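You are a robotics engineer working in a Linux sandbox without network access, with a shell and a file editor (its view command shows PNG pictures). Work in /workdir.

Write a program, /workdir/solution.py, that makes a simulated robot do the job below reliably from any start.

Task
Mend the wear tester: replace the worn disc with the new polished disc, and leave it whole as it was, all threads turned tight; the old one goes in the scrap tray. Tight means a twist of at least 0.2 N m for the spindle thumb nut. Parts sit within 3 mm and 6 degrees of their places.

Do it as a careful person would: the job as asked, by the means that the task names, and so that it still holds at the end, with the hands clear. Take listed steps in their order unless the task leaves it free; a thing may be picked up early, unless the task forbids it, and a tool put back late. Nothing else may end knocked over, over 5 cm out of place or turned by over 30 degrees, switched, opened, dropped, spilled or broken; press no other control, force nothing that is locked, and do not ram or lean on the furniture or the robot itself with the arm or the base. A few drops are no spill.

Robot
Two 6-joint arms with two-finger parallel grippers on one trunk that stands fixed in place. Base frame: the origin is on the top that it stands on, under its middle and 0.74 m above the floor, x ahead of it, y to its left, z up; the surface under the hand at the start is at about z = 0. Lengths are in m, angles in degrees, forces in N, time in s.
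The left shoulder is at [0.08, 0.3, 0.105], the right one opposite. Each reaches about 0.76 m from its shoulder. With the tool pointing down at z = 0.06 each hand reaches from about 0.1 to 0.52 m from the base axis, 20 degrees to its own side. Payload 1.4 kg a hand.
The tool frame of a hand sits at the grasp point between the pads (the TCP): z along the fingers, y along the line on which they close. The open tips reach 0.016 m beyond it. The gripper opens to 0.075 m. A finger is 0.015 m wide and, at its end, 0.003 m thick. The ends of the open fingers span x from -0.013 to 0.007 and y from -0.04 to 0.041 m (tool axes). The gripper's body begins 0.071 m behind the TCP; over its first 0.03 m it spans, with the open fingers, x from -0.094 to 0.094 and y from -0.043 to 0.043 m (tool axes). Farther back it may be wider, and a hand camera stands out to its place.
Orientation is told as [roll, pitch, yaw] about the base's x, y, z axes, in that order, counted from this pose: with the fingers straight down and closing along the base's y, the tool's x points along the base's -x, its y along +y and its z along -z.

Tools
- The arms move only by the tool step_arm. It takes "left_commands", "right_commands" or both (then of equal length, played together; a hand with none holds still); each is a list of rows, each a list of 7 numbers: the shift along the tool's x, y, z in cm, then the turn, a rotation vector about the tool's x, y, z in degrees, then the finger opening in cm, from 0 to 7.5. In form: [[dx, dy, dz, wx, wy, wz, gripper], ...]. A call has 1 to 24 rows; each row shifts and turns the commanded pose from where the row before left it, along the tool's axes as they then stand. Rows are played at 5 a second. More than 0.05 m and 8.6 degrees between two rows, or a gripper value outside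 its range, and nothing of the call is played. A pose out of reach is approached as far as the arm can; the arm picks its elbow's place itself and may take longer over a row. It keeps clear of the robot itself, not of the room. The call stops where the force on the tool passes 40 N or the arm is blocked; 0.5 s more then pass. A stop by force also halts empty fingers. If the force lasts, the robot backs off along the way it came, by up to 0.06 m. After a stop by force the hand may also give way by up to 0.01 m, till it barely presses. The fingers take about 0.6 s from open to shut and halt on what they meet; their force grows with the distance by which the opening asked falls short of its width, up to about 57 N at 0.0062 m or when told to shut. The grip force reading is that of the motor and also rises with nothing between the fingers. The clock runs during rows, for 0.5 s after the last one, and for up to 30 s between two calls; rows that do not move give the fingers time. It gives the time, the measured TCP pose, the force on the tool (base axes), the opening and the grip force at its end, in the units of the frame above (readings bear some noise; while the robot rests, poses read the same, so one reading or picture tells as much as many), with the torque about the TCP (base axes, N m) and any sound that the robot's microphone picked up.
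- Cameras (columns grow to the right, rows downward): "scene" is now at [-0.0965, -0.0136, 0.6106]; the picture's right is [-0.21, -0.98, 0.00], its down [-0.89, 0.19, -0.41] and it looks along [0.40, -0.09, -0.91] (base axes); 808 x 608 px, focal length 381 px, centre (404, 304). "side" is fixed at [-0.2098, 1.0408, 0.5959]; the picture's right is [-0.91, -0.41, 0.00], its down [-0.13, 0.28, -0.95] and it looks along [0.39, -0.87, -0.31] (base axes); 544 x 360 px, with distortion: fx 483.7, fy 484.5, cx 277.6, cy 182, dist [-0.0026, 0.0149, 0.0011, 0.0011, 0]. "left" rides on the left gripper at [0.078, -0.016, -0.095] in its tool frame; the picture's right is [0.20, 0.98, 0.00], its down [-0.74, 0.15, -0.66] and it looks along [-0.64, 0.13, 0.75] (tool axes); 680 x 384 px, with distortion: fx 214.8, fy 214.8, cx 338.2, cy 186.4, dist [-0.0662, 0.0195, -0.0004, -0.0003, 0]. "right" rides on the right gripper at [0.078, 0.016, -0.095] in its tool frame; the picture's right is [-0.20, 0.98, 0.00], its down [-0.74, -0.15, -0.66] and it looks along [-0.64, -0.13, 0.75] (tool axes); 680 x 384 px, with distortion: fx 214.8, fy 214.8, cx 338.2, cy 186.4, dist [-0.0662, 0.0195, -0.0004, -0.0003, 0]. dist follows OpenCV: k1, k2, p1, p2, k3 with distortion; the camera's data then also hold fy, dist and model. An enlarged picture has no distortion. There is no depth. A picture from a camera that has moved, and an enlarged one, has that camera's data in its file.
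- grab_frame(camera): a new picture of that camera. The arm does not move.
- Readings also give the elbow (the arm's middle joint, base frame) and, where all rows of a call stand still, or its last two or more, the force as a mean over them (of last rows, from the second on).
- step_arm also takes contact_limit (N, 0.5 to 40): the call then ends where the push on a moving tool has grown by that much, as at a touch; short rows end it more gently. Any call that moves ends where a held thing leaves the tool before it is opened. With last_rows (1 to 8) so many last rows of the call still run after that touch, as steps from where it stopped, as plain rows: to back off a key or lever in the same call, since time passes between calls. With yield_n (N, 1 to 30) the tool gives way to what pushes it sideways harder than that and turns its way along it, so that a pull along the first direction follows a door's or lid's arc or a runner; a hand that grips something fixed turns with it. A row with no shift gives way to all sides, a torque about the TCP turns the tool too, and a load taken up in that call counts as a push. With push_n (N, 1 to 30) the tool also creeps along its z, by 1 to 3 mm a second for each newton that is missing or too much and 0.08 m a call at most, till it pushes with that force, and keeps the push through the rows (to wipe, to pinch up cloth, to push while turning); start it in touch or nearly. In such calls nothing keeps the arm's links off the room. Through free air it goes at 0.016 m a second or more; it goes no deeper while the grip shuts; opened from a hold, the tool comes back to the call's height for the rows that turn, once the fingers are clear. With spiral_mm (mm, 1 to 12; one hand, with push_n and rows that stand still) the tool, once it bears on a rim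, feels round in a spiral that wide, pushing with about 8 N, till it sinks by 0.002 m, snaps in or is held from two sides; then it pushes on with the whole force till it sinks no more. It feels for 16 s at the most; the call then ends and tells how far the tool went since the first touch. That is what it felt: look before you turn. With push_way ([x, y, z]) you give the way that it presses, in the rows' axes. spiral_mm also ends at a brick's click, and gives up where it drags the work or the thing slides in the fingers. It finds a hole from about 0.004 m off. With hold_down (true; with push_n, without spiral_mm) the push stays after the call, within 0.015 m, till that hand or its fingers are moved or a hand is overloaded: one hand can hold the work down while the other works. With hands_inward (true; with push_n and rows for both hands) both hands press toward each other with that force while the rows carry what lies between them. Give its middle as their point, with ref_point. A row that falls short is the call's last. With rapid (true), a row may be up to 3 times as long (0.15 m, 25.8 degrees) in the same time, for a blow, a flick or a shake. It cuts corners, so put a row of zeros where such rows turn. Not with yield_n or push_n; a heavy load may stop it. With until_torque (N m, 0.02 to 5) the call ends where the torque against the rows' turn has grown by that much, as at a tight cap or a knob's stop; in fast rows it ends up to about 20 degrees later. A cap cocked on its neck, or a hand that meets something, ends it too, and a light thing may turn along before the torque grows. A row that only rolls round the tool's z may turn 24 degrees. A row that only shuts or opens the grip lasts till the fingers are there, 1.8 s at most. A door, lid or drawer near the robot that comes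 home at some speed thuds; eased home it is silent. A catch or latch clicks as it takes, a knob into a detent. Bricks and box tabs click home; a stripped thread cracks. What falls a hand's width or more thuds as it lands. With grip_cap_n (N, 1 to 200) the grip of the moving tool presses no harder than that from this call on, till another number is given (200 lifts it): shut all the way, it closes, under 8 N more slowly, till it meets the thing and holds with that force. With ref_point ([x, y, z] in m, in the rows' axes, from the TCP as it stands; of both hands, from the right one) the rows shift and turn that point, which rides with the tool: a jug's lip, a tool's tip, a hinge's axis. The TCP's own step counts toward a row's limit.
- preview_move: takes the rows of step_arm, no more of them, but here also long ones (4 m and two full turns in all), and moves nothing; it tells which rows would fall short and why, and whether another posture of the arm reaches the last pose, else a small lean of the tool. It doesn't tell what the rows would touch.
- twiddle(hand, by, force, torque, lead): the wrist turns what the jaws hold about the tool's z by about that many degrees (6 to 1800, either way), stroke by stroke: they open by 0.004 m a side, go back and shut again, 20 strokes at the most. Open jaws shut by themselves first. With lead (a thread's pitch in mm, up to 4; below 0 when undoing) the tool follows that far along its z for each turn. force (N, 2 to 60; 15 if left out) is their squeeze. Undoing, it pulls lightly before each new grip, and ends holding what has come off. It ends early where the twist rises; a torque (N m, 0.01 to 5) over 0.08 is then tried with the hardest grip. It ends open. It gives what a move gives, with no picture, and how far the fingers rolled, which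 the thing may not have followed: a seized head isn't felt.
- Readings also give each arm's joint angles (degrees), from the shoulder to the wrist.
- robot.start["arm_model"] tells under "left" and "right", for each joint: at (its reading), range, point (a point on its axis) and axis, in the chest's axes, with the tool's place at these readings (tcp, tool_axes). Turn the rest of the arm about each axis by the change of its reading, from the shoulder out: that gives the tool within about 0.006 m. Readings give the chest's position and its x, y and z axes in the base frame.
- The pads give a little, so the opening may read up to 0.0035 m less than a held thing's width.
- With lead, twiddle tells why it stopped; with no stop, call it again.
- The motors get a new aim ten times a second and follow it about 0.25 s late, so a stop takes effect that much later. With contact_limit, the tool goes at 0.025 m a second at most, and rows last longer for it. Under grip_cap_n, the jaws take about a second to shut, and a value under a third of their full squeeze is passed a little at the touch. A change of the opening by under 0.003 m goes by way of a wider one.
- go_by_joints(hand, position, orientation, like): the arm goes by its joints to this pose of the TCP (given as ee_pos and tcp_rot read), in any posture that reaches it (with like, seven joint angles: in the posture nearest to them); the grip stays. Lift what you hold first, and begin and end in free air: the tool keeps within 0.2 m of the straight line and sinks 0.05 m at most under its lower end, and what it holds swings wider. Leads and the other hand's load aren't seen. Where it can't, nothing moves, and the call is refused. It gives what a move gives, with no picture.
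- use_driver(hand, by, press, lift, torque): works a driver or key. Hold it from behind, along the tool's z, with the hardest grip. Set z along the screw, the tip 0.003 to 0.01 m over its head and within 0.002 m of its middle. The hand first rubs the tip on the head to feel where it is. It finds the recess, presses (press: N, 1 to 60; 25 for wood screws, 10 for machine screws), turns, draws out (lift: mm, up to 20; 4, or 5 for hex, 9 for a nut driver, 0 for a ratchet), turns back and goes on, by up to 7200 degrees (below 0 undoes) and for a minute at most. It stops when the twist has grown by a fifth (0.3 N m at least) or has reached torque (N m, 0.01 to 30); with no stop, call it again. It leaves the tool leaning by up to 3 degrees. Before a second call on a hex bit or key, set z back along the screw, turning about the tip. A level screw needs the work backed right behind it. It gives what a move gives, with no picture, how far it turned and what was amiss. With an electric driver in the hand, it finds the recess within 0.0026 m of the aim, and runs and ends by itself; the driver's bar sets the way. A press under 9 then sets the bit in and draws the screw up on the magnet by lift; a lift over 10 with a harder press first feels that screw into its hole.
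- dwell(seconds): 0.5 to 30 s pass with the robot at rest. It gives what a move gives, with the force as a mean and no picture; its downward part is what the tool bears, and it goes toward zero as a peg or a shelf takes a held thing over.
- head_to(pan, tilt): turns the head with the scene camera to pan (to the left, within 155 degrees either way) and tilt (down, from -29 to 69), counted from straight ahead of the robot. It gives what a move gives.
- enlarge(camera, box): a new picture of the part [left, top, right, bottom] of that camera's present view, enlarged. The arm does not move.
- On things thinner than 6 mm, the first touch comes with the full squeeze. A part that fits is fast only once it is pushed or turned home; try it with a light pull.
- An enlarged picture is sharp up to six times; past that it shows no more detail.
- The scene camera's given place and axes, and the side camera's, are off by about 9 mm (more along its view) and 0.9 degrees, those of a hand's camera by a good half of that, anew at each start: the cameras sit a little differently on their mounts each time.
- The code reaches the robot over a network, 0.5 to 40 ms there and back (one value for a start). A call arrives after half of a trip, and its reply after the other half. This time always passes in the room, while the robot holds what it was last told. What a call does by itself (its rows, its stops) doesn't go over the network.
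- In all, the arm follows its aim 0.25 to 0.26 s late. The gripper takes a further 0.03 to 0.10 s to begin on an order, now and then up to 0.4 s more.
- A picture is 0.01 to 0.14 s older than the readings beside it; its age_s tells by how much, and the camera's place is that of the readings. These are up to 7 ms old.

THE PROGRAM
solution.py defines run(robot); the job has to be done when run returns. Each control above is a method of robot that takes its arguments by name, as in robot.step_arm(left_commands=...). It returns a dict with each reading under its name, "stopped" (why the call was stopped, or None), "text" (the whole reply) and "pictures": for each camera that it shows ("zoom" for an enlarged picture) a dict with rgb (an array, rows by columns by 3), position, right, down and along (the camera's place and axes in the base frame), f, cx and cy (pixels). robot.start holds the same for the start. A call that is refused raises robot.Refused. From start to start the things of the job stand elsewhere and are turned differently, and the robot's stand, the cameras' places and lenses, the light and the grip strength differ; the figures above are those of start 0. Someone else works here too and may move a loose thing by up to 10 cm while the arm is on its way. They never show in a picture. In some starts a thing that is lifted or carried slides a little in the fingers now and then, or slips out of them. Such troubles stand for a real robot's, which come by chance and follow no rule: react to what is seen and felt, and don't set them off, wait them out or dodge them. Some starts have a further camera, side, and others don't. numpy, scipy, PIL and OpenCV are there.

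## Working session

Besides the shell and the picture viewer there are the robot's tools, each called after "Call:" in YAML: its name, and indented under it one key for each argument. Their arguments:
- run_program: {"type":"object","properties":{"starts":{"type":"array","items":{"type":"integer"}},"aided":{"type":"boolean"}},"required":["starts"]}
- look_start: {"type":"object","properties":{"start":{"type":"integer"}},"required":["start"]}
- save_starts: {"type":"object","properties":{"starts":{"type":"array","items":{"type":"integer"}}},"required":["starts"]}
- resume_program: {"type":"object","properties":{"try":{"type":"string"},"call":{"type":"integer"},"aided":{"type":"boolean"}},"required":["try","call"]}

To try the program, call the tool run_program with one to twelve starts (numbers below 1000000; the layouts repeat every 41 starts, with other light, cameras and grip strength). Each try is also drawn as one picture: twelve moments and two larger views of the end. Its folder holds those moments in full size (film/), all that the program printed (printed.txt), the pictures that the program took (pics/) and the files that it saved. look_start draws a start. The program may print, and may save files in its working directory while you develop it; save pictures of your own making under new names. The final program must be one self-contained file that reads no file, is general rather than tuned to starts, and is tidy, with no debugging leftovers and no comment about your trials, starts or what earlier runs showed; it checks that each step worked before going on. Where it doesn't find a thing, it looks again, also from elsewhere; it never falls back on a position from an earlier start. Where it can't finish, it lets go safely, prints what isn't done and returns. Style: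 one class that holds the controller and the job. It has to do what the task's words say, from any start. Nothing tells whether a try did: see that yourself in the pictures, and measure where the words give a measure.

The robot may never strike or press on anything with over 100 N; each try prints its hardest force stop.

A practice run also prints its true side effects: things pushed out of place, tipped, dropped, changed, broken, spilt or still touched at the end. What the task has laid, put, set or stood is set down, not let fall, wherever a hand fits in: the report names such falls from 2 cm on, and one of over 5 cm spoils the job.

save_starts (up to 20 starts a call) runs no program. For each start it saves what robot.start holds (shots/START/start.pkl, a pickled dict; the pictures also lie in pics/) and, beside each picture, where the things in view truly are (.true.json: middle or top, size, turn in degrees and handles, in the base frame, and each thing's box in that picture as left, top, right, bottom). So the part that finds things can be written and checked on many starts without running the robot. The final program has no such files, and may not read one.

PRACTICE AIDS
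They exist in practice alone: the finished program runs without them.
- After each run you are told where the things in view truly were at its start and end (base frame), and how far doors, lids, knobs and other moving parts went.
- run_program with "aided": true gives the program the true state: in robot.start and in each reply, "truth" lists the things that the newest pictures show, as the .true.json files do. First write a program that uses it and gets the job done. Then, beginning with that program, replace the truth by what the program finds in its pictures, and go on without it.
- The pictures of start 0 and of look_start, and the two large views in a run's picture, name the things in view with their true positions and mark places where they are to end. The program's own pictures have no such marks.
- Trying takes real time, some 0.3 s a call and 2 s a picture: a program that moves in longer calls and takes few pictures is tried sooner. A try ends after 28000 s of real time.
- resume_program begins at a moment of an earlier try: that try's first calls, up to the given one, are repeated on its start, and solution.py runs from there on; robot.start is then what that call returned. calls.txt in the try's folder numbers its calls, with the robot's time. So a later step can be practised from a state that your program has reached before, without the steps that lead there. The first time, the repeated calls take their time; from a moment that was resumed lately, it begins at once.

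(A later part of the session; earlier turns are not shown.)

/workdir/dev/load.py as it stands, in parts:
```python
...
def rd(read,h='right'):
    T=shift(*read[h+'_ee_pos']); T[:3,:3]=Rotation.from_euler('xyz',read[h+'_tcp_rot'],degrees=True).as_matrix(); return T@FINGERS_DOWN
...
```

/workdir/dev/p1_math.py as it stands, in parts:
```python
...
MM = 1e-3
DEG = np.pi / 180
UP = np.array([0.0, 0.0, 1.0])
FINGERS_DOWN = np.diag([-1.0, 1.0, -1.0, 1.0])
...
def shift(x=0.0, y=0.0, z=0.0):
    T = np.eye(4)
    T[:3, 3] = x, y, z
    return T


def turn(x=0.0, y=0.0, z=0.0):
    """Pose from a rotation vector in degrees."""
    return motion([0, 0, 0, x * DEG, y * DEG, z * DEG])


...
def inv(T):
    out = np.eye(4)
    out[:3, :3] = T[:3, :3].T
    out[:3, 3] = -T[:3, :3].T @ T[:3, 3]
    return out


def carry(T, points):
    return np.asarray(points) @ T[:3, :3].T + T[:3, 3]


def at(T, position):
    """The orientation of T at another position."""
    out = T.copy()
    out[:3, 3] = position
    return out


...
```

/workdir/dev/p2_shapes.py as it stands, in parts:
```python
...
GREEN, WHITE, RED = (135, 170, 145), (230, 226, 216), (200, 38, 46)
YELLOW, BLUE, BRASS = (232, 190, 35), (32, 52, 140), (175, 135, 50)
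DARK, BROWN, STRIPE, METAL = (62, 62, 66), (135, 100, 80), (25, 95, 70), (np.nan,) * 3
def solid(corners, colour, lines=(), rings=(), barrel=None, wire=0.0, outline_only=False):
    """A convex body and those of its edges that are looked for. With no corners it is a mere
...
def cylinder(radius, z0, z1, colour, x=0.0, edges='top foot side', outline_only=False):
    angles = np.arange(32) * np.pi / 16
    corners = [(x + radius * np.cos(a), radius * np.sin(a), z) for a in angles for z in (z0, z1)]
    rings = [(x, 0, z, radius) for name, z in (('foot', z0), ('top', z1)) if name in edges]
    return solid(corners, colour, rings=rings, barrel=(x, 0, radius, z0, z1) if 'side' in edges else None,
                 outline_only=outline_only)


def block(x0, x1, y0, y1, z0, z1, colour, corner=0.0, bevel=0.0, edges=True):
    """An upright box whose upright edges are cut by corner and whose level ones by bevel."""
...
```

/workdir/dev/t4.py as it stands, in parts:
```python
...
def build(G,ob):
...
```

```bash
cd /workdir
cd dev; cat > p4_things.py <<'E'

def finger_solids(gap):
    """Both fingers in the tool frame, with the outline that the hand's own camera sees."""
    tip_in, tip_out, tip_far = (6.9, 0, 16), (6.85, 3.16, 14.2), (-5.75, 0, 15.8)
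    bend, shoulder, root_far = (7.2, 7.6, -11.6), (7.2, 23.5, -49.6), (-49.4, 0, -44.5)
    middle = (-25.6, 0, -11.6)
    solids = []
    for side in (-1, 1):
        def place(*points):
            return [(x, side * (gap / MM / 2 + y), z) for x, y, z in points]
        solids += [solid(place(tip_in, tip_out, tip_far, bend, middle, (7.2, 0, -11.6), (-20, 7.6, -11.6)), DARK,
                         [place(tip_out, bend), place(tip_in, tip_far), place(tip_far, middle)]),
                   solid(place(bend, middle, (7.2, 0, -11.6), shoulder, root_far, (7.2, 0, -62), (7.2, 26, -62),
                               (-60, 0, -62), (-60, 22, -62)), DARK,
                         [place(bend, (7.2, 21.1, -43.9)), place(middle, (-42.3, 0, -34.6))])]
    return solids


GRIPPER_BODY = [block(-94, 8, -46, 46, -86, -56, DARK, edges=False),
                cylinder(32, -165, -86, DARK, -44, edges='')]
TABLE = [block(-2000, 2000, -2000, 2000, -20, 0, GREEN, edges=False)]

# The tester's frame: origin on the table under the spindle, x along the bridge toward the pin.
TESTER = [block(-99.7, 119.7, -67, 56.7, 4.5, 44, WHITE, 4, 1.8),
          solid([], DARK, rings=[(0, 0, 45.9, 38.5)], wire=1.9),
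          solid([], STRIPE, [[(-60, -66.8, 35.6), (80, -66.8, 35.6)]], wire=1.0),
          cylinder(10.8, 44, 93, DARK, -72, 'foot side'), cylinder(10.8, 44, 93, DARK, 88, 'foot side'),
          cylinder(4, 93, 109, METAL, -72, ''), cylinder(6, 93, 109, METAL, 88, ''),
          cylinder(20, 44, 58, METAL, edges=''), cylinder(4, 58, 86, METAL, edges='')]
STAND = [block(-42, 42, -42, 42, 0, 5, DARK, 3, 1.2), cylinder(15, 5, 16, DARK, edges='')]
TRAY = [block(-60, 60, -60, 60, 0, 28, RED, 2, 0.8)]


def part(solids, width, height, tips, seat, leans, round_=True):
    """A loose part, its origin at the middle of its foot. tips: how high above the foot the
    fingertips grip; seat: its place (x, z) in the tester; leans: the tool's, the best first."""
    return NS(solids=solids, width=width * MM, height=height * MM, tips=tips * MM, leans=leans,
              seat=shift(seat[0] * MM, 0, seat[1] * MM), round=round_)


PARTS = {
    'weight': part([cylinder(24, 0, 24, YELLOW)], 48, 24, 3, (23, 136), (20, 25, 30, 35)),
    'pin': part([cylinder(4, 0, 57, METAL, edges='foot side'), cylinder(11, 57, 70, DARK, edges='side'),
                 cylinder(4, 70, 102, METAL, edges='side')], 21, 102, 55, (23, 66), (25, 30, 35, 20)),
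    'bridge': part([block(-94, 94, -14, 14, 0.3, 11.8, RED, 7), cylinder(10.7, 11.8, 24, BRASS, 15, 'foot side')],
                   28, 24, 1.5, (8, 93), (0, 8, 15), False),
    'nut': part([cylinder(13.3, 0, 15, BRASS)], 27, 15, 2.5, (0, 74), (0,)),
    'washer': part([cylinder(14, 0, 8, BLUE)], 28, 8, 0.8, (0, 66), (0, 5, 10)),
    'worn disc': part([cylinder(29, 0, 8, BROWN, outline_only=True)], 58, 8, -3, (0, 58), (15, 22, 30, 36, 8)),
    'new disc': part([cylinder(29, 0, 8, METAL)], 58, 8, -4, (0, 58), (8, 15, 22, 0, 30)),
}

E
cat > p5_job.py <<'E'

# ---------------------------------------------------------------- the arms

def arm_geometry(model, chest):
    """Link lengths and joint limits from the robot's own description of an arm."""
    points, angles = np.array(model['point']) + chest, model['at']
    tool_z = np.array(model['tool_axes'][2])
    tcp = np.array(model['tcp']) + chest
    upper, fore = points[3] - points[1], points[4] - points[3]
    drop = (points[5] - points[4]) @ tool_z
    return NS(base=points[0] * (1, 1, 0), shoulder=(np.hypot(*(points[1] - points[0])[:2]), points[1][2]),
              upper=np.linalg.norm(upper), fore=np.linalg.norm(fore), drop=drop,
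              wrist=np.array(model['tool_axes']) @ (points[4] + drop * tool_z - tcp) * (1, 0, 1),
              crook=angles[1] + angles[3] - np.arctan2(np.hypot(*fore[:2]), fore[2]) / DEG,
              limits=np.array(model['range'])[[1, 3, 4]], roll=model['range'][6][1])


def posture(arm, T):
    """For a tool pose: the least room to a joint's end (degrees), the wrist's roll and the joints' places."""
    wrist = carry(T, arm.wrist)
    bearing = np.arctan2(*(wrist - arm.base)[1::-1])
    plane = turn(z=bearing / DEG)
    pitch, lean, roll = Rotation.from_matrix((inv(plane) @ T @ FINGERS_DOWN)[:3, :3]).as_euler('YXZ')
    outward = plane[:3, 0]
    shoulder = arm.base + arm.shoulder[0] * outward + arm.shoulder[1] * UP
    knuckle = wrist + arm.drop * (np.sin(pitch) * outward + np.cos(pitch) * UP)
    reach = np.linalg.norm(knuckle - shoulder)
    if not abs(arm.upper - arm.fore) + 0.02 < reach < arm.upper + arm.fore - 0.004:
        return NS(room=-90.0, roll=roll / DEG, joints=np.array([shoulder, shoulder, knuckle, wrist]))
    slope = np.arctan2((knuckle - shoulder) @ outward, (knuckle - shoulder) @ UP)
    upper = slope - np.arccos((arm.upper ** 2 + reach ** 2 - arm.fore ** 2) / (2 * arm.upper * reach))
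    fore = slope + np.arccos((arm.fore ** 2 + reach ** 2 - arm.upper ** 2) / (2 * arm.fore * reach))
    angles = np.array([upper / DEG, (fore - upper) / DEG + arm.crook, 180 + (pitch - fore) / DEG - arm.crook])
    room = min(*(angles - arm.limits[:, 0]), *(arm.limits[:, 1] - angles),
               80 - abs(lean) / DEG, arm.roll - abs(roll) / DEG)
    elbow = shoulder + arm.upper * (np.sin(upper) * outward + np.cos(upper) * UP)
    return NS(room=room, roll=roll / DEG, joints=np.array([shoulder, elbow, knuckle, wrist]))


def nominal_mount(hand):
    """The hand camera's pose in the tool frame, as built."""
    s = 1 if hand == 'right' else -1
    T = shift(0.078, 0.016 * s, -0.095)
    axes = [[-0.2048 * s, 0.9788, 0], [-0.7394, -0.1543 * s, -0.6554], [-0.6414, -0.1346 * s, 0.7553]]
    T[:3, :3] = Rotation.from_matrix(np.transpose(axes)).as_matrix()
    return T


def tool_pose(position, heading, lean):
    """Fingers down, leaning forward by lean, with the camera looking along heading."""
    return at(turn(z=heading) @ turn(y=-lean) @ FINGERS_DOWN, position)


def surface_points(solids, spacing):
    """Points spread over the faces of the solids."""
    clouds = []
    for corners in (s.corners for s in solids if len(s.corners)):
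        for a, b, c in corners[ConvexHull(corners).simplices]:
            n = int(max(np.linalg.norm(b - a), np.linalg.norm(c - a), np.linalg.norm(c - b)) / spacing) + 1
            u, v = np.triu_indices(n + 1)
            clouds.append(a + np.outer(u / n, b - a) + np.outer(1 - v / n, c - a))
    points = np.vstack(clouds)
    return points[np.unique((points / spacing).round(), axis=0, return_index=True)[1]]


def distance_to_segment(points, a, b):
    s = np.clip((points - a) @ (b - a) / max((b - a) @ (b - a), 1e-9), 0, 1)
    return np.linalg.norm(points - a - np.outer(s, b - a), axis=1)

E
cat > t6.py <<'E'
from load import *
exec(open('p4_things.py').read()); exec(open('p5_job.py').read())
d=pickle.load(open('/workdir/shots/9/start.pkl','rb'))
for h in('left','right'): A=arm_geometry(d['arm_model'][h],np.array(d['chest position'])); print(A)
for l in pickle.load(open('/workdir/runs/007_start9/log.pkl','rb'))[8:40:4]:
    P=posture(A,rd(l['read'])); print(l['read']['right_joint angles'],round(P.room,1),round(P.roll,1),np.round(P.joints[1]-l['read']['right_elbow'],4))
print(len(surface_points(finger_solids(.05)+GRIPPER_BODY,.006)))
E
python3 t6.py
```

```text
namespace(base=array([0.0599, 0.2998, 0.    ]), shoulder=(np.float64(0.020000999975001255), np.float64(0.1048)), upper=np.float64(0.26402713875660583), fore=np.float64(0.2521567369712735), drop=np.float64(0.07392736000000005), wrist=array([-0.04397583, -0.        , -0.16636192]), crook=np.float64(13.763467282824237), limits=array([[-88., 118.],
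       [  2., 175.],
       [-88.,  88.]]), roll=118.0)
namespace(base=array([ 0.0599, -0.3002,  0.    ]), shoulder=(np.float64(0.020000999975001255), np.float64(0.1048)), upper=np.float64(0.2640178403062945), fore=np.float64(0.252245178348368), drop=np.float64(0.07408002000000004), wrist=array([-0.04395671,  0.        , -0.1662486 ]), crook=np.float64(13.778152609374288), limits=array([[-88., 118.],
       [  2., 175.],
       [-88.,  88.]]), roll=118.0)
[-3.4, 8.3, 0.0, 110.1, 61.4, 89.8, -0.1] 26.6 -0.0 [ 0.0021 -0.0007  0.0004]
[45.8, -17.3, 0.0, 94.4, 83.0, 89.6, -0.2] 5.0 0.2 [ 0.0032 -0.0017  0.0012]
[46.0, 8.8, 0.0, 74.6, 81.5, 90.0, 0.0] 6.6 -0.1 [-0.0022 -0.0007 -0.    ]
[48.4, 1.8, 0.0, 80.1, 85.6, 105.6, 50.6] 2.4 -50.6 [-0.0034 -0.0014  0.0016]
[45.9, -13.0, 0.0, 109.7, 83.1, 90.4, 0.4] 4.8 -0.4 [ 0.0006 -0.0005 -0.0016]
[53.5, -12.8, 0.0, 112.8, 80.0, 89.8, -32.2] 8.0 32.2 [ 0.0003 -0.0003  0.0024]
[46.0, -41.6, 0.0, 129.5, 62.5, 90.1, 0.4] 25.4 -0.4 [-0.0021 -0.0025  0.0024]
[46.5, -42.3, 0.0, 134.2, 59.9, 90.4, 0.6] 28.1 -0.5 [ 0.0023 -0.0024  0.0014]
1982
```

```bash
cd /workdir; ls; ls dev runs; cat dev/p1_math.py dev/p2_shapes.py
```

```text
dev
pics
runs
shots
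solution.py
start0
summ.py
dev:
G.pkl
GF.pkl
GF2.pkl
all0.png
all1.png
ba.py
ba0.py
chk.py
e1.py
e2.py
e3.py
fing0.py
fing1.py
geo.py
kin.py
load.py
m.png
mk.sh
mo.py
mosaic.py
p1_math.py
p2_shapes.py
p3_vision.py
p4_things.py
p5_job.py
t1.py
t2.py
t3.py
t4.py
t5.py
t6.py
vis0.py

runs:
003_start0
004_start3
005_start9
006_start8
007_start24
007_start36
007_start9
from types import SimpleNamespace as NS

import cv2
import numpy as np
from scipy.ndimage import gaussian_filter1d, maximum_filter
from scipy.spatial import ConvexHull
from scipy.spatial.transform import Rotation

MM = 1e-3
DEG = np.pi / 180
UP = np.array([0.0, 0.0, 1.0])
FINGERS_DOWN = np.diag([-1.0, 1.0, -1.0, 1.0])


# ---------------------------------------------------------------- poses (4 x 4 matrices)

def shift(x=0.0, y=0.0, z=0.0):
    T = np.eye(4)
    T[:3, 3] = x, y, z
    return T


def turn(x=0.0, y=0.0, z=0.0):
    """Pose from a rotation vector in degrees."""
    return motion([0, 0, 0, x * DEG, y * DEG, z * DEG])


def motion(d):
    """Pose from a shift (m) and a rotation vector (rad)."""
    T = shift(*d[:3])
    T[:3, :3] = cv2.Rodrigues(np.array(d[3:], float))[0]
    return T


def rotvec(T):
    return Rotation.from_matrix(T[:3, :3]).as_rotvec()


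def inv(T):
    out = np.eye(4)
    out[:3, :3] = T[:3, :3].T
    out[:3, 3] = -T[:3, :3].T @ T[:3, 3]
    return out


def carry(T, points):
    return np.asarray(points) @ T[:3, :3].T + T[:3, 3]


def at(T, position):
    """The orientation of T at another position."""
    out = T.copy()
    out[:3, 3] = position
    return out


def unit(v):
    return v / np.maximum(np.linalg.norm(v, axis=-1, keepdims=True), 1e-12)


def wrap(angle, period=360.0):
    return (angle + period / 2) % period - period / 2


def yaw_of(T):
    return np.arctan2(T[1, 0], T[0, 0]) / DEG


def tilt_of(T):
    return np.arccos(np.clip(T[2, 2], -1, 1)) / DEG


def blend(A, B, s):
    """The pose a share s of the way from A to B."""
    T = A @ motion(np.r_[0, 0, 0, s * rotvec(inv(A) @ B)])
    return at(T, A[:3, 3] + s * (B[:3, 3] - A[:3, 3]))


# ---------------------------------------------------------------- shapes (given in mm)

GREEN, WHITE, RED = (135, 170, 145), (230, 226, 216), (200, 38, 46)
YELLOW, BLUE, BRASS = (232, 190, 35), (32, 52, 140), (175, 135, 50)
DARK, BROWN, STRIPE, METAL = (62, 62, 66), (135, 100, 80), (25, 95, 70), (np.nan,) * 3


def solid(corners, colour, lines=(), rings=(), barrel=None, wire=0.0, outline_only=False):
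    """A convex body and those of its edges that are looked for. With no corners it is a mere
    mark, or a wire of the given radius."""
    corners = np.array(corners, float).reshape(-1, 3) * MM
    planes = np.unique(ConvexHull(corners).equations.round(7), axis=0) if len(corners) else None
    return NS(corners=corners, planes=planes, colour=np.array(colour, float), wire=wire * MM,
              outline_only=outline_only, lines=[np.array(line, float) * MM for line in lines],
              rings=[np.array(ring, float) * MM for ring in rings],
              barrel=None if barrel is None else np.array(barrel, float) * MM)


def cylinder(radius, z0, z1, colour, x=0.0, edges='top foot side', outline_only=False):
    angles = np.arange(32) * np.pi / 16
    corners = [(x + radius * np.cos(a), radius * np.sin(a), z) for a in angles for z in (z0, z1)]
    rings = [(x, 0, z, radius) for name, z in (('foot', z0), ('top', z1)) if name in edges]
    return solid(corners, colour, rings=rings, barrel=(x, 0, radius, z0, z1) if 'side' in edges else None,
                 outline_only=outline_only)


def block(x0, x1, y0, y1, z0, z1, colour, corner=0.0, bevel=0.0, edges=True):
    """An upright box whose upright edges are cut by corner and whose level ones by bevel."""
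    levels = [(z0, bevel), (z0 + bevel, 0), (z1 - bevel, 0), (z1, bevel)] if bevel else [(z0, 0), (z1, 0)]
    lines = []
    for z, inset in levels:
        lines += [[(x0 + corner, y, z), (x1 - corner, y, z)] for y in (y0 + inset, y1 - inset)]
        lines += [[(x, y0 + corner, z), (x, y1 - corner, z)] for x in (x0 + inset, x1 - inset)]
    return solid(lines, colour, lines if edges else (), outline_only=bevel > 0)
```

```bash
cd /workdir; cat dev/p3_vision.py
```

```text
# ---------------------------------------------------------------- fitting shapes to pictures

def make_view(picture, pose=None):
    """A picture with its lens; pose is the camera's (x right, y down, z along the view)."""
    if pose is None:
        axes = np.array([picture['right'], picture['down'], picture['along']]).T
        pose = shift(*picture['position'])
        pose[:3, :3] = Rotation.from_matrix(axes).as_matrix()
    rgb = np.asarray(picture['rgb'], np.float32)
    return NS(rgb=rgb, pose=pose, dist=picture.get('dist'), size=np.array(rgb.shape[1::-1]),
              f=np.array([picture['f'], picture.get('fy', picture['f'])]),
              c=np.array([picture['cx'], picture['cy']]) - 0.5)


def project(view, points):
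    local = carry(inv(view.pose), points)
    xy = local[..., :2] / np.maximum(local[..., 2:], MM)
    if view.dist is not None:
        k1, k2, p1, p2, k3 = view.dist
        x, y = xy[..., 0], xy[..., 1]
        r2 = np.minimum(x * x + y * y, 6.0)
        gain = 1 + r2 * (k1 + r2 * (k2 + r2 * k3))
        xy = np.stack([x * gain + 2 * p1 * x * y + p2 * (r2 + 2 * x * x),
                       y * gain + 2 * p2 * x * y + p1 * (r2 + 2 * y * y)], -1)
    return xy * view.f + view.c


def in_picture(view, pixels, margin=0.0):
    return np.all((pixels >= margin) & (pixels <= view.size - 1 - margin), -1)


def back_project(view, pixels, height):
    """Where the rays through these pixels meet a level plane."""
    xy = (np.asarray(pixels, float).reshape(-1, 2) - view.c) / view.f
    if view.dist is not None:
        xy = cv2.undistortPoints(xy[:, None], np.eye(3), np.array(view.dist, float))[:, 0]
    rays = np.c_[xy, np.ones(len(xy))] @ view.pose[:3, :3].T
    eye = view.pose[:3, 3]
    return eye + rays * ((height - eye[2]) / np.minimum(rays[:, 2], -1e-6))[:, None]


def sample(image, pixels):
    grid = np.asarray(pixels, np.float32).reshape(len(pixels), -1, 2)
    values = cv2.remap(image, grid, None, cv2.INTER_LINEAR, borderMode=cv2.BORDER_REPLICATE)
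    return values.reshape(np.shape(pixels)[:-1] + image.shape[2:])


def cast(bodies, eye, points, grow=0.0):
    """For rays from the eye through the points: the first hit (1 = at the point) and its colour."""
    first = np.full(len(points), np.inf)
    colour = np.full((len(points), 3), np.nan)
    for solids, T in bodies:
        origin = carry(inv(T), eye)
        rays = carry(inv(T), points) - origin
        for solid in solids:
            if solid.planes is None:
                continue
            slope = rays @ solid.planes[:, :3].T
            outside = solid.planes[:, :3] @ origin + solid.planes[:, 3] - grow
            t = -outside / np.where(np.abs(slope) < 1e-12, 1e-12, slope)
            entries = np.where(slope < 0, t, -np.inf)
            enter, leave = entries.max(1), np.where(slope < 0, np.inf, t).min(1)
            hit = (enter < leave) & (enter > 0) & (enter < first)
            facing_up = solid.planes[entries[hit].argmax(1), :3] @ T[2, :3]
            first[hit] = enter[hit]
            colour[hit] = np.outer(0.75 + 0.25 * np.maximum(facing_up, 0), solid.colour)
    return first, colour


def contours(bodies, eye, spacing):
    """Points and tangents along the bodies' edges and silhouettes, and each point's solid."""
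    points, tangents, owners = [], [], []
    for solids, T in bodies:
        origin = carry(inv(T), eye)
        for solid in solids:
            lines, curves = list(solid.lines), []
            if solid.barrel is not None:
                x, y, radius, z0, z1 = solid.barrel
                away = origin[:2] - (x, y)
                spread = np.arccos(min(radius / max(np.linalg.norm(away), 1e-9), 1.0))
                for a in np.arctan2(away[1], away[0]) + np.array([spread, -spread]):
                    rim = (x + radius * np.cos(a), y + radius * np.sin(a))
                    lines.append(np.array([(*rim, z0), (*rim, z1)]))
            for a, b in lines:
                n = max(int(np.linalg.norm(b - a) / spacing + 0.37), 1)
                curves.append((a + np.outer((np.arange(n) + 0.75) / (n + 0.5), b - a), np.tile(unit(b - a), (n, 1))))
            for x, y, z, radius in solid.rings:
                n = max(int(2 * np.pi * radius / spacing + 0.37), 12)
                cos, sin = np.cos(np.arange(n) * 2 * np.pi / n), np.sin(np.arange(n) * 2 * np.pi / n)
                curves.append((np.c_[x + radius * cos, y + radius * sin, np.full(n, z)], np.c_[-sin, cos, 0 * cos]))
            for curve, tangent in curves:
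                for side in (1, -1) if solid.wire else (1,):
                    outward = unit(np.cross(side * tangent, curve - origin))
                    points.append(carry(T, curve + solid.wire * outward))
                    tangents.append(side * tangent @ T[:3, :3].T)
                    owners += [solid] * len(curve)
    return np.vstack(points), np.vstack(tangents), owners


def visible_edges(view, bodies, others, spacing):
    """Edge points of the bodies that this view shows, with the change of colour across each."""
    eye, scene = view.pose[:3, 3], bodies + others
    points, tangents, owners = contours(bodies, eye, spacing)
    ahead = (points - eye) @ view.pose[:3, 2] > 0.02
    index = np.flatnonzero(ahead & in_picture(view, project(view, points), 3))
    wire = np.array([owners[i].wire for i in index])
    clearance = (cast(scene, eye, points[index], -0.35 * MM)[0] - 1) * np.linalg.norm(points[index] - eye, axis=1)
    index = index[clearance > -2 * wire]
    points, across = points[index], unit(np.cross(tangents[index], points[index] - eye))
    pixels = project(view, points)
    along = unit(project(view, points + 0.1 * MM * tangents[index]) - pixels)
    normal = np.c_[-along[:, 1], along[:, 0]]
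    normal *= np.sign(np.sum(normal * (project(view, points + MM * across) - pixels), 1))[:, None]
    (far_a, colour_a), (far_b, colour_b) = (cast(scene, eye, points + side * 0.8 * MM * across) for side in (-1, 1))
    far_a, far_b = ((far - 1) * np.linalg.norm(points - eye, axis=1) for far in (far_a, far_b))
    keep = np.minimum(far_a, far_b) > -9 * MM
    for k, i in enumerate(index):
        if owners[i].wire:
            colour_a[k] = owners[i].colour
        elif owners[i].planes is None:
            colour_a[k] = np.nan
        elif owners[i].outline_only:
            keep[k] &= np.ptp(np.nan_to_num(unit(np.array([colour_a[k], colour_b[k]]))), axis=0).max() > 1e-6
    change = colour_b - colour_a
    keep &= ~(np.linalg.norm(change, axis=1) < 12)
    return NS(index=index[keep], points=points[keep], pixels=pixels[keep], normal=normal[keep],
              along=along[keep], change=unit(change[keep]))


def edge_strength(gradient, change):
    """How well colour gradients (edge, place, rgb) match the expected changes; 0 to 1."""
    size = np.linalg.norm(gradient, axis=-1)
    signed = np.sum(gradient * change[:, None], -1)
    signed = np.where(signed > 0.45 * size, signed, 0.0)
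    strength = np.where(np.isnan(change[:, :1]), 0.6 * size, signed)
    return strength / (strength + 12.0)


def match_edges(view, edges, reach):
    """Pixel offset along each normal to the best picture edge, and that edge's strength."""
    steps = np.arange(-reach - 3, reach + 3.01, 0.5)
    line = edges.pixels[:, None] + steps[:, None] * edges.normal[:, None]
    profile = sum(sample(view.rgb, line + k * edges.along[:, None]) for k in (-1.5, 0, 1.5)) / 3
    strength = edge_strength(2 * gaussian_filter1d(profile, 1.6, axis=1, order=1), edges.change)
    left, mid, right = strength[:, :-2], strength[:, 1:-1], strength[:, 2:]
    peaks = (mid > left) & (mid >= right) & (mid > 0.17) & (np.abs(steps[1:-1]) <= reach)
    merit = peaks * mid * np.exp(-0.5 * (steps[1:-1] / (0.7 * reach)) ** 2)
    rows, best = np.arange(len(merit)), merit.argmax(1)
    a, b, c = left[rows, best], mid[rows, best], right[rows, best]
    fine = np.clip(0.25 * (a - c) / np.minimum(a - 2 * b + c, -1e-9), -0.25, 0.25)
    return steps[1:-1][best] + fine, np.where(merit[rows, best] > 0, b, 0.0)


def likely_shifts(view, edges, reach, count):
    """The picture shifts, up to reach pixels, at which the expected edges show best."""
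    pick = np.linspace(0, len(edges.pixels) - 1, min(len(edges.pixels), 260)).astype(int)
    step = max(reach / 16, 1.0)
    soft = cv2.GaussianBlur(view.rgb, (0, 0), step)
    span = np.arange(-reach, reach + 0.01, step)
    grid = np.stack(np.meshgrid(span, span), -1).reshape(-1, 2)
    spots, reach_out = edges.pixels[pick, None] + grid, step * edges.normal[pick, None]
    gradient = (sample(soft, spots + reach_out) - sample(soft, spots - reach_out)) / 2
    score = edge_strength(gradient, edges.change[pick]).mean(0).reshape(len(span), -1)
    peaks = np.flatnonzero((score == maximum_filter(score, 5)) & (score > 0.75 * score.max()))
    return grid[peaks[np.argsort(-score.ravel()[peaks])][:count]]


def pixel_jacobian(view, points, pivot):
    """Pixels per small motion of the points, the motion given in the pivot's frame."""
    base = project(view, points)
    moved = [carry(pivot @ motion(1e-5 * e) @ inv(pivot), points) for e in np.eye(6)]
    return np.stack([(project(view, m) - base) / 1e-5 for m in moved], -1)


def fit_shapes(views, bodies, others, pivot, sigma, search, spacing=2.5 * MM):
    """Moves the bodies as one until their edges lie on those in the views.

    sigma is the expected error (3 shifts, 3 turns in the pivot's frame) and search the farthest
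    that an edge may be off (m). Gives the motion, the share of edges found and their number.
    """
    prior = np.diag(1 / np.square(sigma))

    def moved(d):
        D = pivot @ motion(d) @ inv(pivot)
        return D, [(solids, D @ T) for solids, T in bodies]

    def refine(d, reaches):
        for reach in reaches:
            D, now = moved(d)
            rows, offsets, strengths = [np.zeros((0, 6))], [[]], [[]]
            for view in views:
                edges = visible_edges(view, now, others, spacing)
                if len(edges.points):
                    scale = max(view.f[0] / np.median(np.linalg.norm(edges.points - view.pose[:3, 3], axis=1))
                                * 0.55 * MM, 1.0)
                    offset, strength = match_edges(view, edges, reach * scale)
                    J = pixel_jacobian(view, edges.points, at(pivot, carry(D, pivot[:3, 3])))
                    rows.append(np.einsum('ni,nij->nj', edges.normal, J) / np.sqrt(scale))
                    offsets.append(offset / np.sqrt(scale))
                    strengths.append(strength)
            J, offset, strength = np.vstack(rows), np.concatenate(offsets), np.concatenate(strengths)
            step = np.zeros(6)
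            for width in np.array([1.6, 1.2, 0.9, 0.7, 0.7]) * reach:
                weight = strength * np.maximum(1 - ((offset - J @ step) / width) ** 2, 0) ** 2
                information = J.T @ (weight[:, None] * J) + prior
                step = np.linalg.solve(information, J.T @ (weight * offset) - prior @ d)
            d = np.r_[d[:3] + step[:3], rotvec(motion(step) @ motion(d))]
        good = (strength > 0) & (np.abs(offset - J @ step) < 1.0)
        return NS(d=d, motion=moved(d)[0], count=int(good.sum()), share=good.sum() / max(len(good), 1),
                  merit=weight.sum() / (len(good) + 20), spread=np.sqrt(np.diag(np.linalg.inv(information))))

    view = views[0]
    edges = visible_edges(view, bodies, others, spacing)
    starts = [np.zeros(6)]
    if len(edges.points) >= 8:
        reach = search * view.f[0] / np.median(np.linalg.norm(edges.points - view.pose[:3, 3], axis=1))
        if reach > 4:
            J = pixel_jacobian(view, edges.points, pivot)
            gain = np.linalg.solve(np.einsum('nij,nik->jk', J, J) / len(J) + prior, J.mean(0).T)
            starts = [gain @ s for s in likely_shifts(view, edges, reach, 3)] or starts
    best = max((refine(d, (7, 5, 3.5)) for d in starts), key=lambda found: found.merit)
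    return refine(best.d, (3, 2.5, 2))
```

```bash
cd /workdir; cat dev/p4_things.py dev/p5_job.py dev/load.py dev/geo.py dev/mosaic.py
```

```text
def finger_solids(gap):
    """Both fingers in the tool frame, with the outline that the hand's own camera sees."""
    tip_in, tip_out, tip_far = (6.9, 0, 16), (6.85, 3.16, 14.2), (-5.75, 0, 15.8)
    bend, shoulder, root_far = (7.2, 7.6, -11.6), (7.2, 23.5, -49.6), (-49.4, 0, -44.5)
    middle = (-25.6, 0, -11.6)
    solids = []
    for side in (-1, 1):
        def place(*points):
            return [(x, side * (gap / MM / 2 + y), z) for x, y, z in points]
        solids += [solid(place(tip_in, tip_out, tip_far, bend, middle, (7.2, 0, -11.6), (-20, 7.6, -11.6)), DARK,
                         [place(tip_out, bend), place(tip_in, tip_far), place(tip_far, middle)]),
                   solid(place(bend, middle, (7.2, 0, -11.6), shoulder, root_far, (7.2, 0, -62), (7.2, 26, -62),
                               (-60, 0, -62), (-60, 22, -62)), DARK,
                         [place(bend, (7.2, 21.1, -43.9)), place(middle, (-42.3, 0, -34.6))])]
    return solids


GRIPPER_BODY = [block(-94, 8, -46, 46, -86, -56, DARK, edges=False),
                cylinder(32, -165, -86, DARK, -44, edges='')]
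TABLE = [block(-2000, 2000, -2000, 2000, -20, 0, GREEN, edges=False)]

# The tester's frame: origin on the table under the spindle, x along the bridge toward the pin.
TESTER = [block(-99.7, 119.7, -67, 56.7, 4.5, 44, WHITE, 4, 1.8),
          solid([], DARK, rings=[(0, 0, 45.9, 38.5)], wire=1.9),
          solid([], STRIPE, [[(-60, -66.8, 35.6), (80, -66.8, 35.6)]], wire=1.0),
          cylinder(10.8, 44, 93, DARK, -72, 'foot side'), cylinder(10.8, 44, 93, DARK, 88, 'foot side'),
          cylinder(4, 93, 109, METAL, -72, ''), cylinder(6, 93, 109, METAL, 88, ''),
          cylinder(20, 44, 58, METAL, edges=''), cylinder(4, 58, 86, METAL, edges='')]
STAND = [block(-42, 42, -42, 42, 0, 5, DARK, 3, 1.2), cylinder(15, 5, 16, DARK, edges='')]
TRAY = [block(-60, 60, -60, 60, 0, 28, RED, 2, 0.8)]


def part(solids, width, height, tips, seat, leans, round_=True):
    """A loose part, its origin at the middle of its foot. tips: how high above the foot the
    fingertips grip; seat: its place (x, z) in the tester; leans: the tool's, the best first."""
    return NS(solids=solids, width=width * MM, height=height * MM, tips=tips * MM, leans=leans,
              seat=shift(seat[0] * MM, 0, seat[1] * MM), round=round_)


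PARTS = {
    'weight': part([cylinder(24, 0, 24, YELLOW)], 48, 24, 3, (23, 136), (20, 25, 30, 35)),
    'pin': part([cylinder(4, 0, 57, METAL, edges='foot side'), cylinder(11, 57, 70, DARK, edges='side'),
                 cylinder(4, 70, 102, METAL, edges='side')], 21, 102, 55, (23, 66), (25, 30, 35, 20)),
    'bridge': part([block(-94, 94, -14, 14, 0.3, 11.8, RED, 7), cylinder(10.7, 11.8, 24, BRASS, 15, 'foot side')],
                   28, 24, 1.5, (8, 93), (0, 8, 15), False),
    'nut': part([cylinder(13.3, 0, 15, BRASS)], 27, 15, 2.5, (0, 74), (0,)),
    'washer': part([cylinder(14, 0, 8, BLUE)], 28, 8, 0.8, (0, 66), (0, 5, 10)),
    'worn disc': part([cylinder(29, 0, 8, BROWN, outline_only=True)], 58, 8, -3, (0, 58), (15, 22, 30, 36, 8)),
    'new disc': part([cylinder(29, 0, 8, METAL)], 58, 8, -4, (0, 58), (8, 15, 22, 0, 30)),
}


# ---------------------------------------------------------------- the arms

def arm_geometry(model, chest):
    """Link lengths and joint limits from the robot's own description of an arm."""
    points, angles = np.array(model['point']) + chest, model['at']
    tool_z = np.array(model['tool_axes'][2])
    tcp = np.array(model['tcp']) + chest
    upper, fore = points[3] - points[1], points[4] - points[3]
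    drop = (points[5] - points[4]) @ tool_z
    return NS(base=points[0] * (1, 1, 0), shoulder=(np.hypot(*(points[1] - points[0])[:2]), points[1][2]),
              upper=np.linalg.norm(upper), fore=np.linalg.norm(fore), drop=drop,
              wrist=np.array(model['tool_axes']) @ (points[4] + drop * tool_z - tcp) * (1, 0, 1),
              crook=angles[1] + angles[3] - np.arctan2(np.hypot(*fore[:2]), fore[2]) / DEG,
              limits=np.array(model['range'])[[1, 3, 4]], roll=model['range'][6][1])


def posture(arm, T):
    """For a tool pose: the least room to a joint's end (degrees), the wrist's roll and the joints' places."""
    wrist = carry(T, arm.wrist)
    bearing = np.arctan2(*(wrist - arm.base)[1::-1])
    plane = turn(z=bearing / DEG)
    pitch, lean, roll = Rotation.from_matrix((inv(plane) @ T @ FINGERS_DOWN)[:3, :3]).as_euler('YXZ')
    outward = plane[:3, 0]
    shoulder = arm.base + arm.shoulder[0] * outward + arm.shoulder[1] * UP
    knuckle = wrist + arm.drop * (np.sin(pitch) * outward + np.cos(pitch) * UP)
    reach = np.linalg.norm(knuckle - shoulder)
    if not abs(arm.upper - arm.fore) + 0.02 < reach < arm.upper + arm.fore - 0.004:
        return NS(room=-90.0, roll=roll / DEG, joints=np.array([shoulder, shoulder, knuckle, wrist]))
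    slope = np.arctan2((knuckle - shoulder) @ outward, (knuckle - shoulder) @ UP)
    upper = slope - np.arccos((arm.upper ** 2 + reach ** 2 - arm.fore ** 2) / (2 * arm.upper * reach))
    fore = slope + np.arccos((arm.fore ** 2 + reach ** 2 - arm.upper ** 2) / (2 * arm.fore * reach))
    angles = np.array([upper / DEG, (fore - upper) / DEG + arm.crook, 180 + (pitch - fore) / DEG - arm.crook])
    room = min(*(angles - arm.limits[:, 0]), *(arm.limits[:, 1] - angles),
               80 - abs(lean) / DEG, arm.roll - abs(roll) / DEG)
    elbow = shoulder + arm.upper * (np.sin(upper) * outward + np.cos(upper) * UP)
    return NS(room=room, roll=roll / DEG, joints=np.array([shoulder, elbow, knuckle, wrist]))


def nominal_mount(hand):
    """The hand camera's pose in the tool frame, as built."""
    s = 1 if hand == 'right' else -1
    T = shift(0.078, 0.016 * s, -0.095)
    axes = [[-0.2048 * s, 0.9788, 0], [-0.7394, -0.1543 * s, -0.6554], [-0.6414, -0.1346 * s, 0.7553]]
    T[:3, :3] = Rotation.from_matrix(np.transpose(axes)).as_matrix()
    return T


def tool_pose(position, heading, lean):
    """Fingers down, leaning forward by lean, with the camera looking along heading."""
    return at(turn(z=heading) @ turn(y=-lean) @ FINGERS_DOWN, position)


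def surface_points(solids, spacing):
    """Points spread over the faces of the solids."""
    clouds = []
    for corners in (s.corners for s in solids if len(s.corners)):
        for a, b, c in corners[ConvexHull(corners).simplices]:
            n = int(max(np.linalg.norm(b - a), np.linalg.norm(c - a), np.linalg.norm(c - b)) / spacing) + 1
            u, v = np.triu_indices(n + 1)
            clouds.append(a + np.outer(u / n, b - a) + np.outer(1 - v / n, c - a))
    points = np.vstack(clouds)
    return points[np.unique((points / spacing).round(), axis=0, return_index=True)[1]]


def distance_to_segment(points, a, b):
    s = np.clip((points - a) @ (b - a) / max((b - a) @ (b - a), 1e-9), 0, 1)
    return np.linalg.norm(points - a - np.outer(s, b - a), axis=1)

import os
_d=os.path.dirname(os.path.abspath(__file__))
for _f in ('p1_math.py','p2_shapes.py','p3_vision.py'): exec(open(_d+'/'+_f).read())
import pickle,json
from PIL import Image
def rd(read,h='right'):
    T=shift(*read[h+'_ee_pos']); T[:3,:3]=Rotation.from_euler('xyz',read[h+'_tcp_rot'],degrees=True).as_matrix(); return T@FINGERS_DOWN
def loadpic(f):
    d=json.load(open(f[:-4]+'.json')); d['rgb']=np.array(Image.open(f).convert('RGB')); return d
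def overlay(view,bodies,others=[],k=2,spacing=1.5*MM,crop=None):
    im=cv2.resize(view.rgb.astype('uint8'),None,fx=k,fy=k,interpolation=cv2.INTER_CUBIC)
    e=visible_edges(view,bodies,others,spacing)
    if len(e.pixels):
      o,s=match_edges(view,e,3)
      for p,oo,ss in zip(e.pixels,o,s):
        u=((p+.5)*k-.5).round().astype(int)
        cv2.circle(im,tuple(map(int,u)),1,(0,255,0) if ss>0 and abs(oo)<1 else (255,0,255),-1)
    return im
def save(ims,cols=2,f='/workdir/dev/m.png',scale=1):
    h=max(i.shape[0] for i in ims);w=max(i.shape[1] for i in ims)
    W=np.zeros((h*((len(ims)+cols-1)//cols),w*cols,3),'uint8')
    for k,i in enumerate(ims): W[k//cols*h:k//cols*h+i.shape[0],k%cols*w:k%cols*w+i.shape[1]]=i
    if scale!=1: W=cv2.resize(W,None,fx=scale,fy=scale,interpolation=cv2.INTER_AREA)
    Image.fromarray(W).save(f)
def fmt(T): return '%s mm %s deg'%(np.round(T[:3,3]*1e3,1),np.round(rotvec(T)/DEG,2))
import json,glob,os,pickle,numpy as np
def truth(s):
    T={}
    for f in glob.glob(f'/workdir/shots/{s}/pics/*.true.json'):
        for t in json.load(open(f))['things']: T[t['name']]=t
    return T
S=sorted(int(x) for x in os.listdir('/workdir/shots'))
if __name__=='__main__':
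    acc={}
    for s in S:
        T=truth(s); b=T['worn disc']; a=np.radians(b['yaw']); R=np.array([[np.cos(a),np.sin(a)],[-np.sin(a),np.cos(a)]])
        for n in ['wear tester base','pin bridge','wear pin','pin weight','clamp washer','spindle thumb nut']:
            if n in T: acc.setdefault(n,[]).append(list(R@(np.array(T[n]['centre'][:2])-b['centre'][:2]))+T[n]['size']+T[n]['foot_top_z']+[T[n]['yaw']-b['yaw']])
        sp=np.array(b['centre'][:2]); nd=np.array(T['polished disc']['centre'][:2]); tr=np.array(T['scrap tray']['centre'][:2])
        R0=np.array([.06,-.3]);L0=np.array([.06,.3])
        d=pickle.load(open(f'/workdir/shots/{s}/start.pkl','rb'))
        az=np.degrees(np.arctan2(*(sp-R0)[::-1]))
        print(s,'spindle R %.3f L %.3f az %.0f relyaw %.0f| new R %.3f | tray R %.3f L %.3f'%(np.linalg.norm(sp-R0),np.linalg.norm(sp-L0),az,b['yaw']+90-az,np.linalg.norm(nd-R0),np.linalg.norm(tr-R0),np.linalg.norm(tr-L0)), d['right_ee_pos'], d['pictures']['scene']['position'], d['pictures']['scene']['f'],d['pictures']['right']['f'], d['chest position'])
    for n,v in acc.items(): print(n,np.round(np.mean(v,0),4),np.round(np.std(v,0),4))
import sys
from PIL import Image, ImageDraw
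def mosaic(files,out,cols=2,scale=1.0):
    ims=[Image.open(f).convert('RGB') for f in files]
    w=int(max(i.width for i in ims)*scale);h=int(max(i.height for i in ims)*scale)
    W=Image.new('RGB',(w*cols,h*((len(ims)+cols-1)//cols)))
    for k,i in enumerate(ims):
        j=i.resize((int(i.width*scale),int(i.height*scale)),Image.LANCZOS)
        ImageDraw.Draw(j).text((3,3),'/'.join(files[k].split('/')[-3::2]),fill=(255,255,0))
        W.paste(j,(k%cols*w,k//cols*h))
    W.save(out)
if __name__=='__main__': mosaic(sys.argv[3:],'/workdir/dev/m.png',int(sys.argv[1]),float(sys.argv[2]))
```

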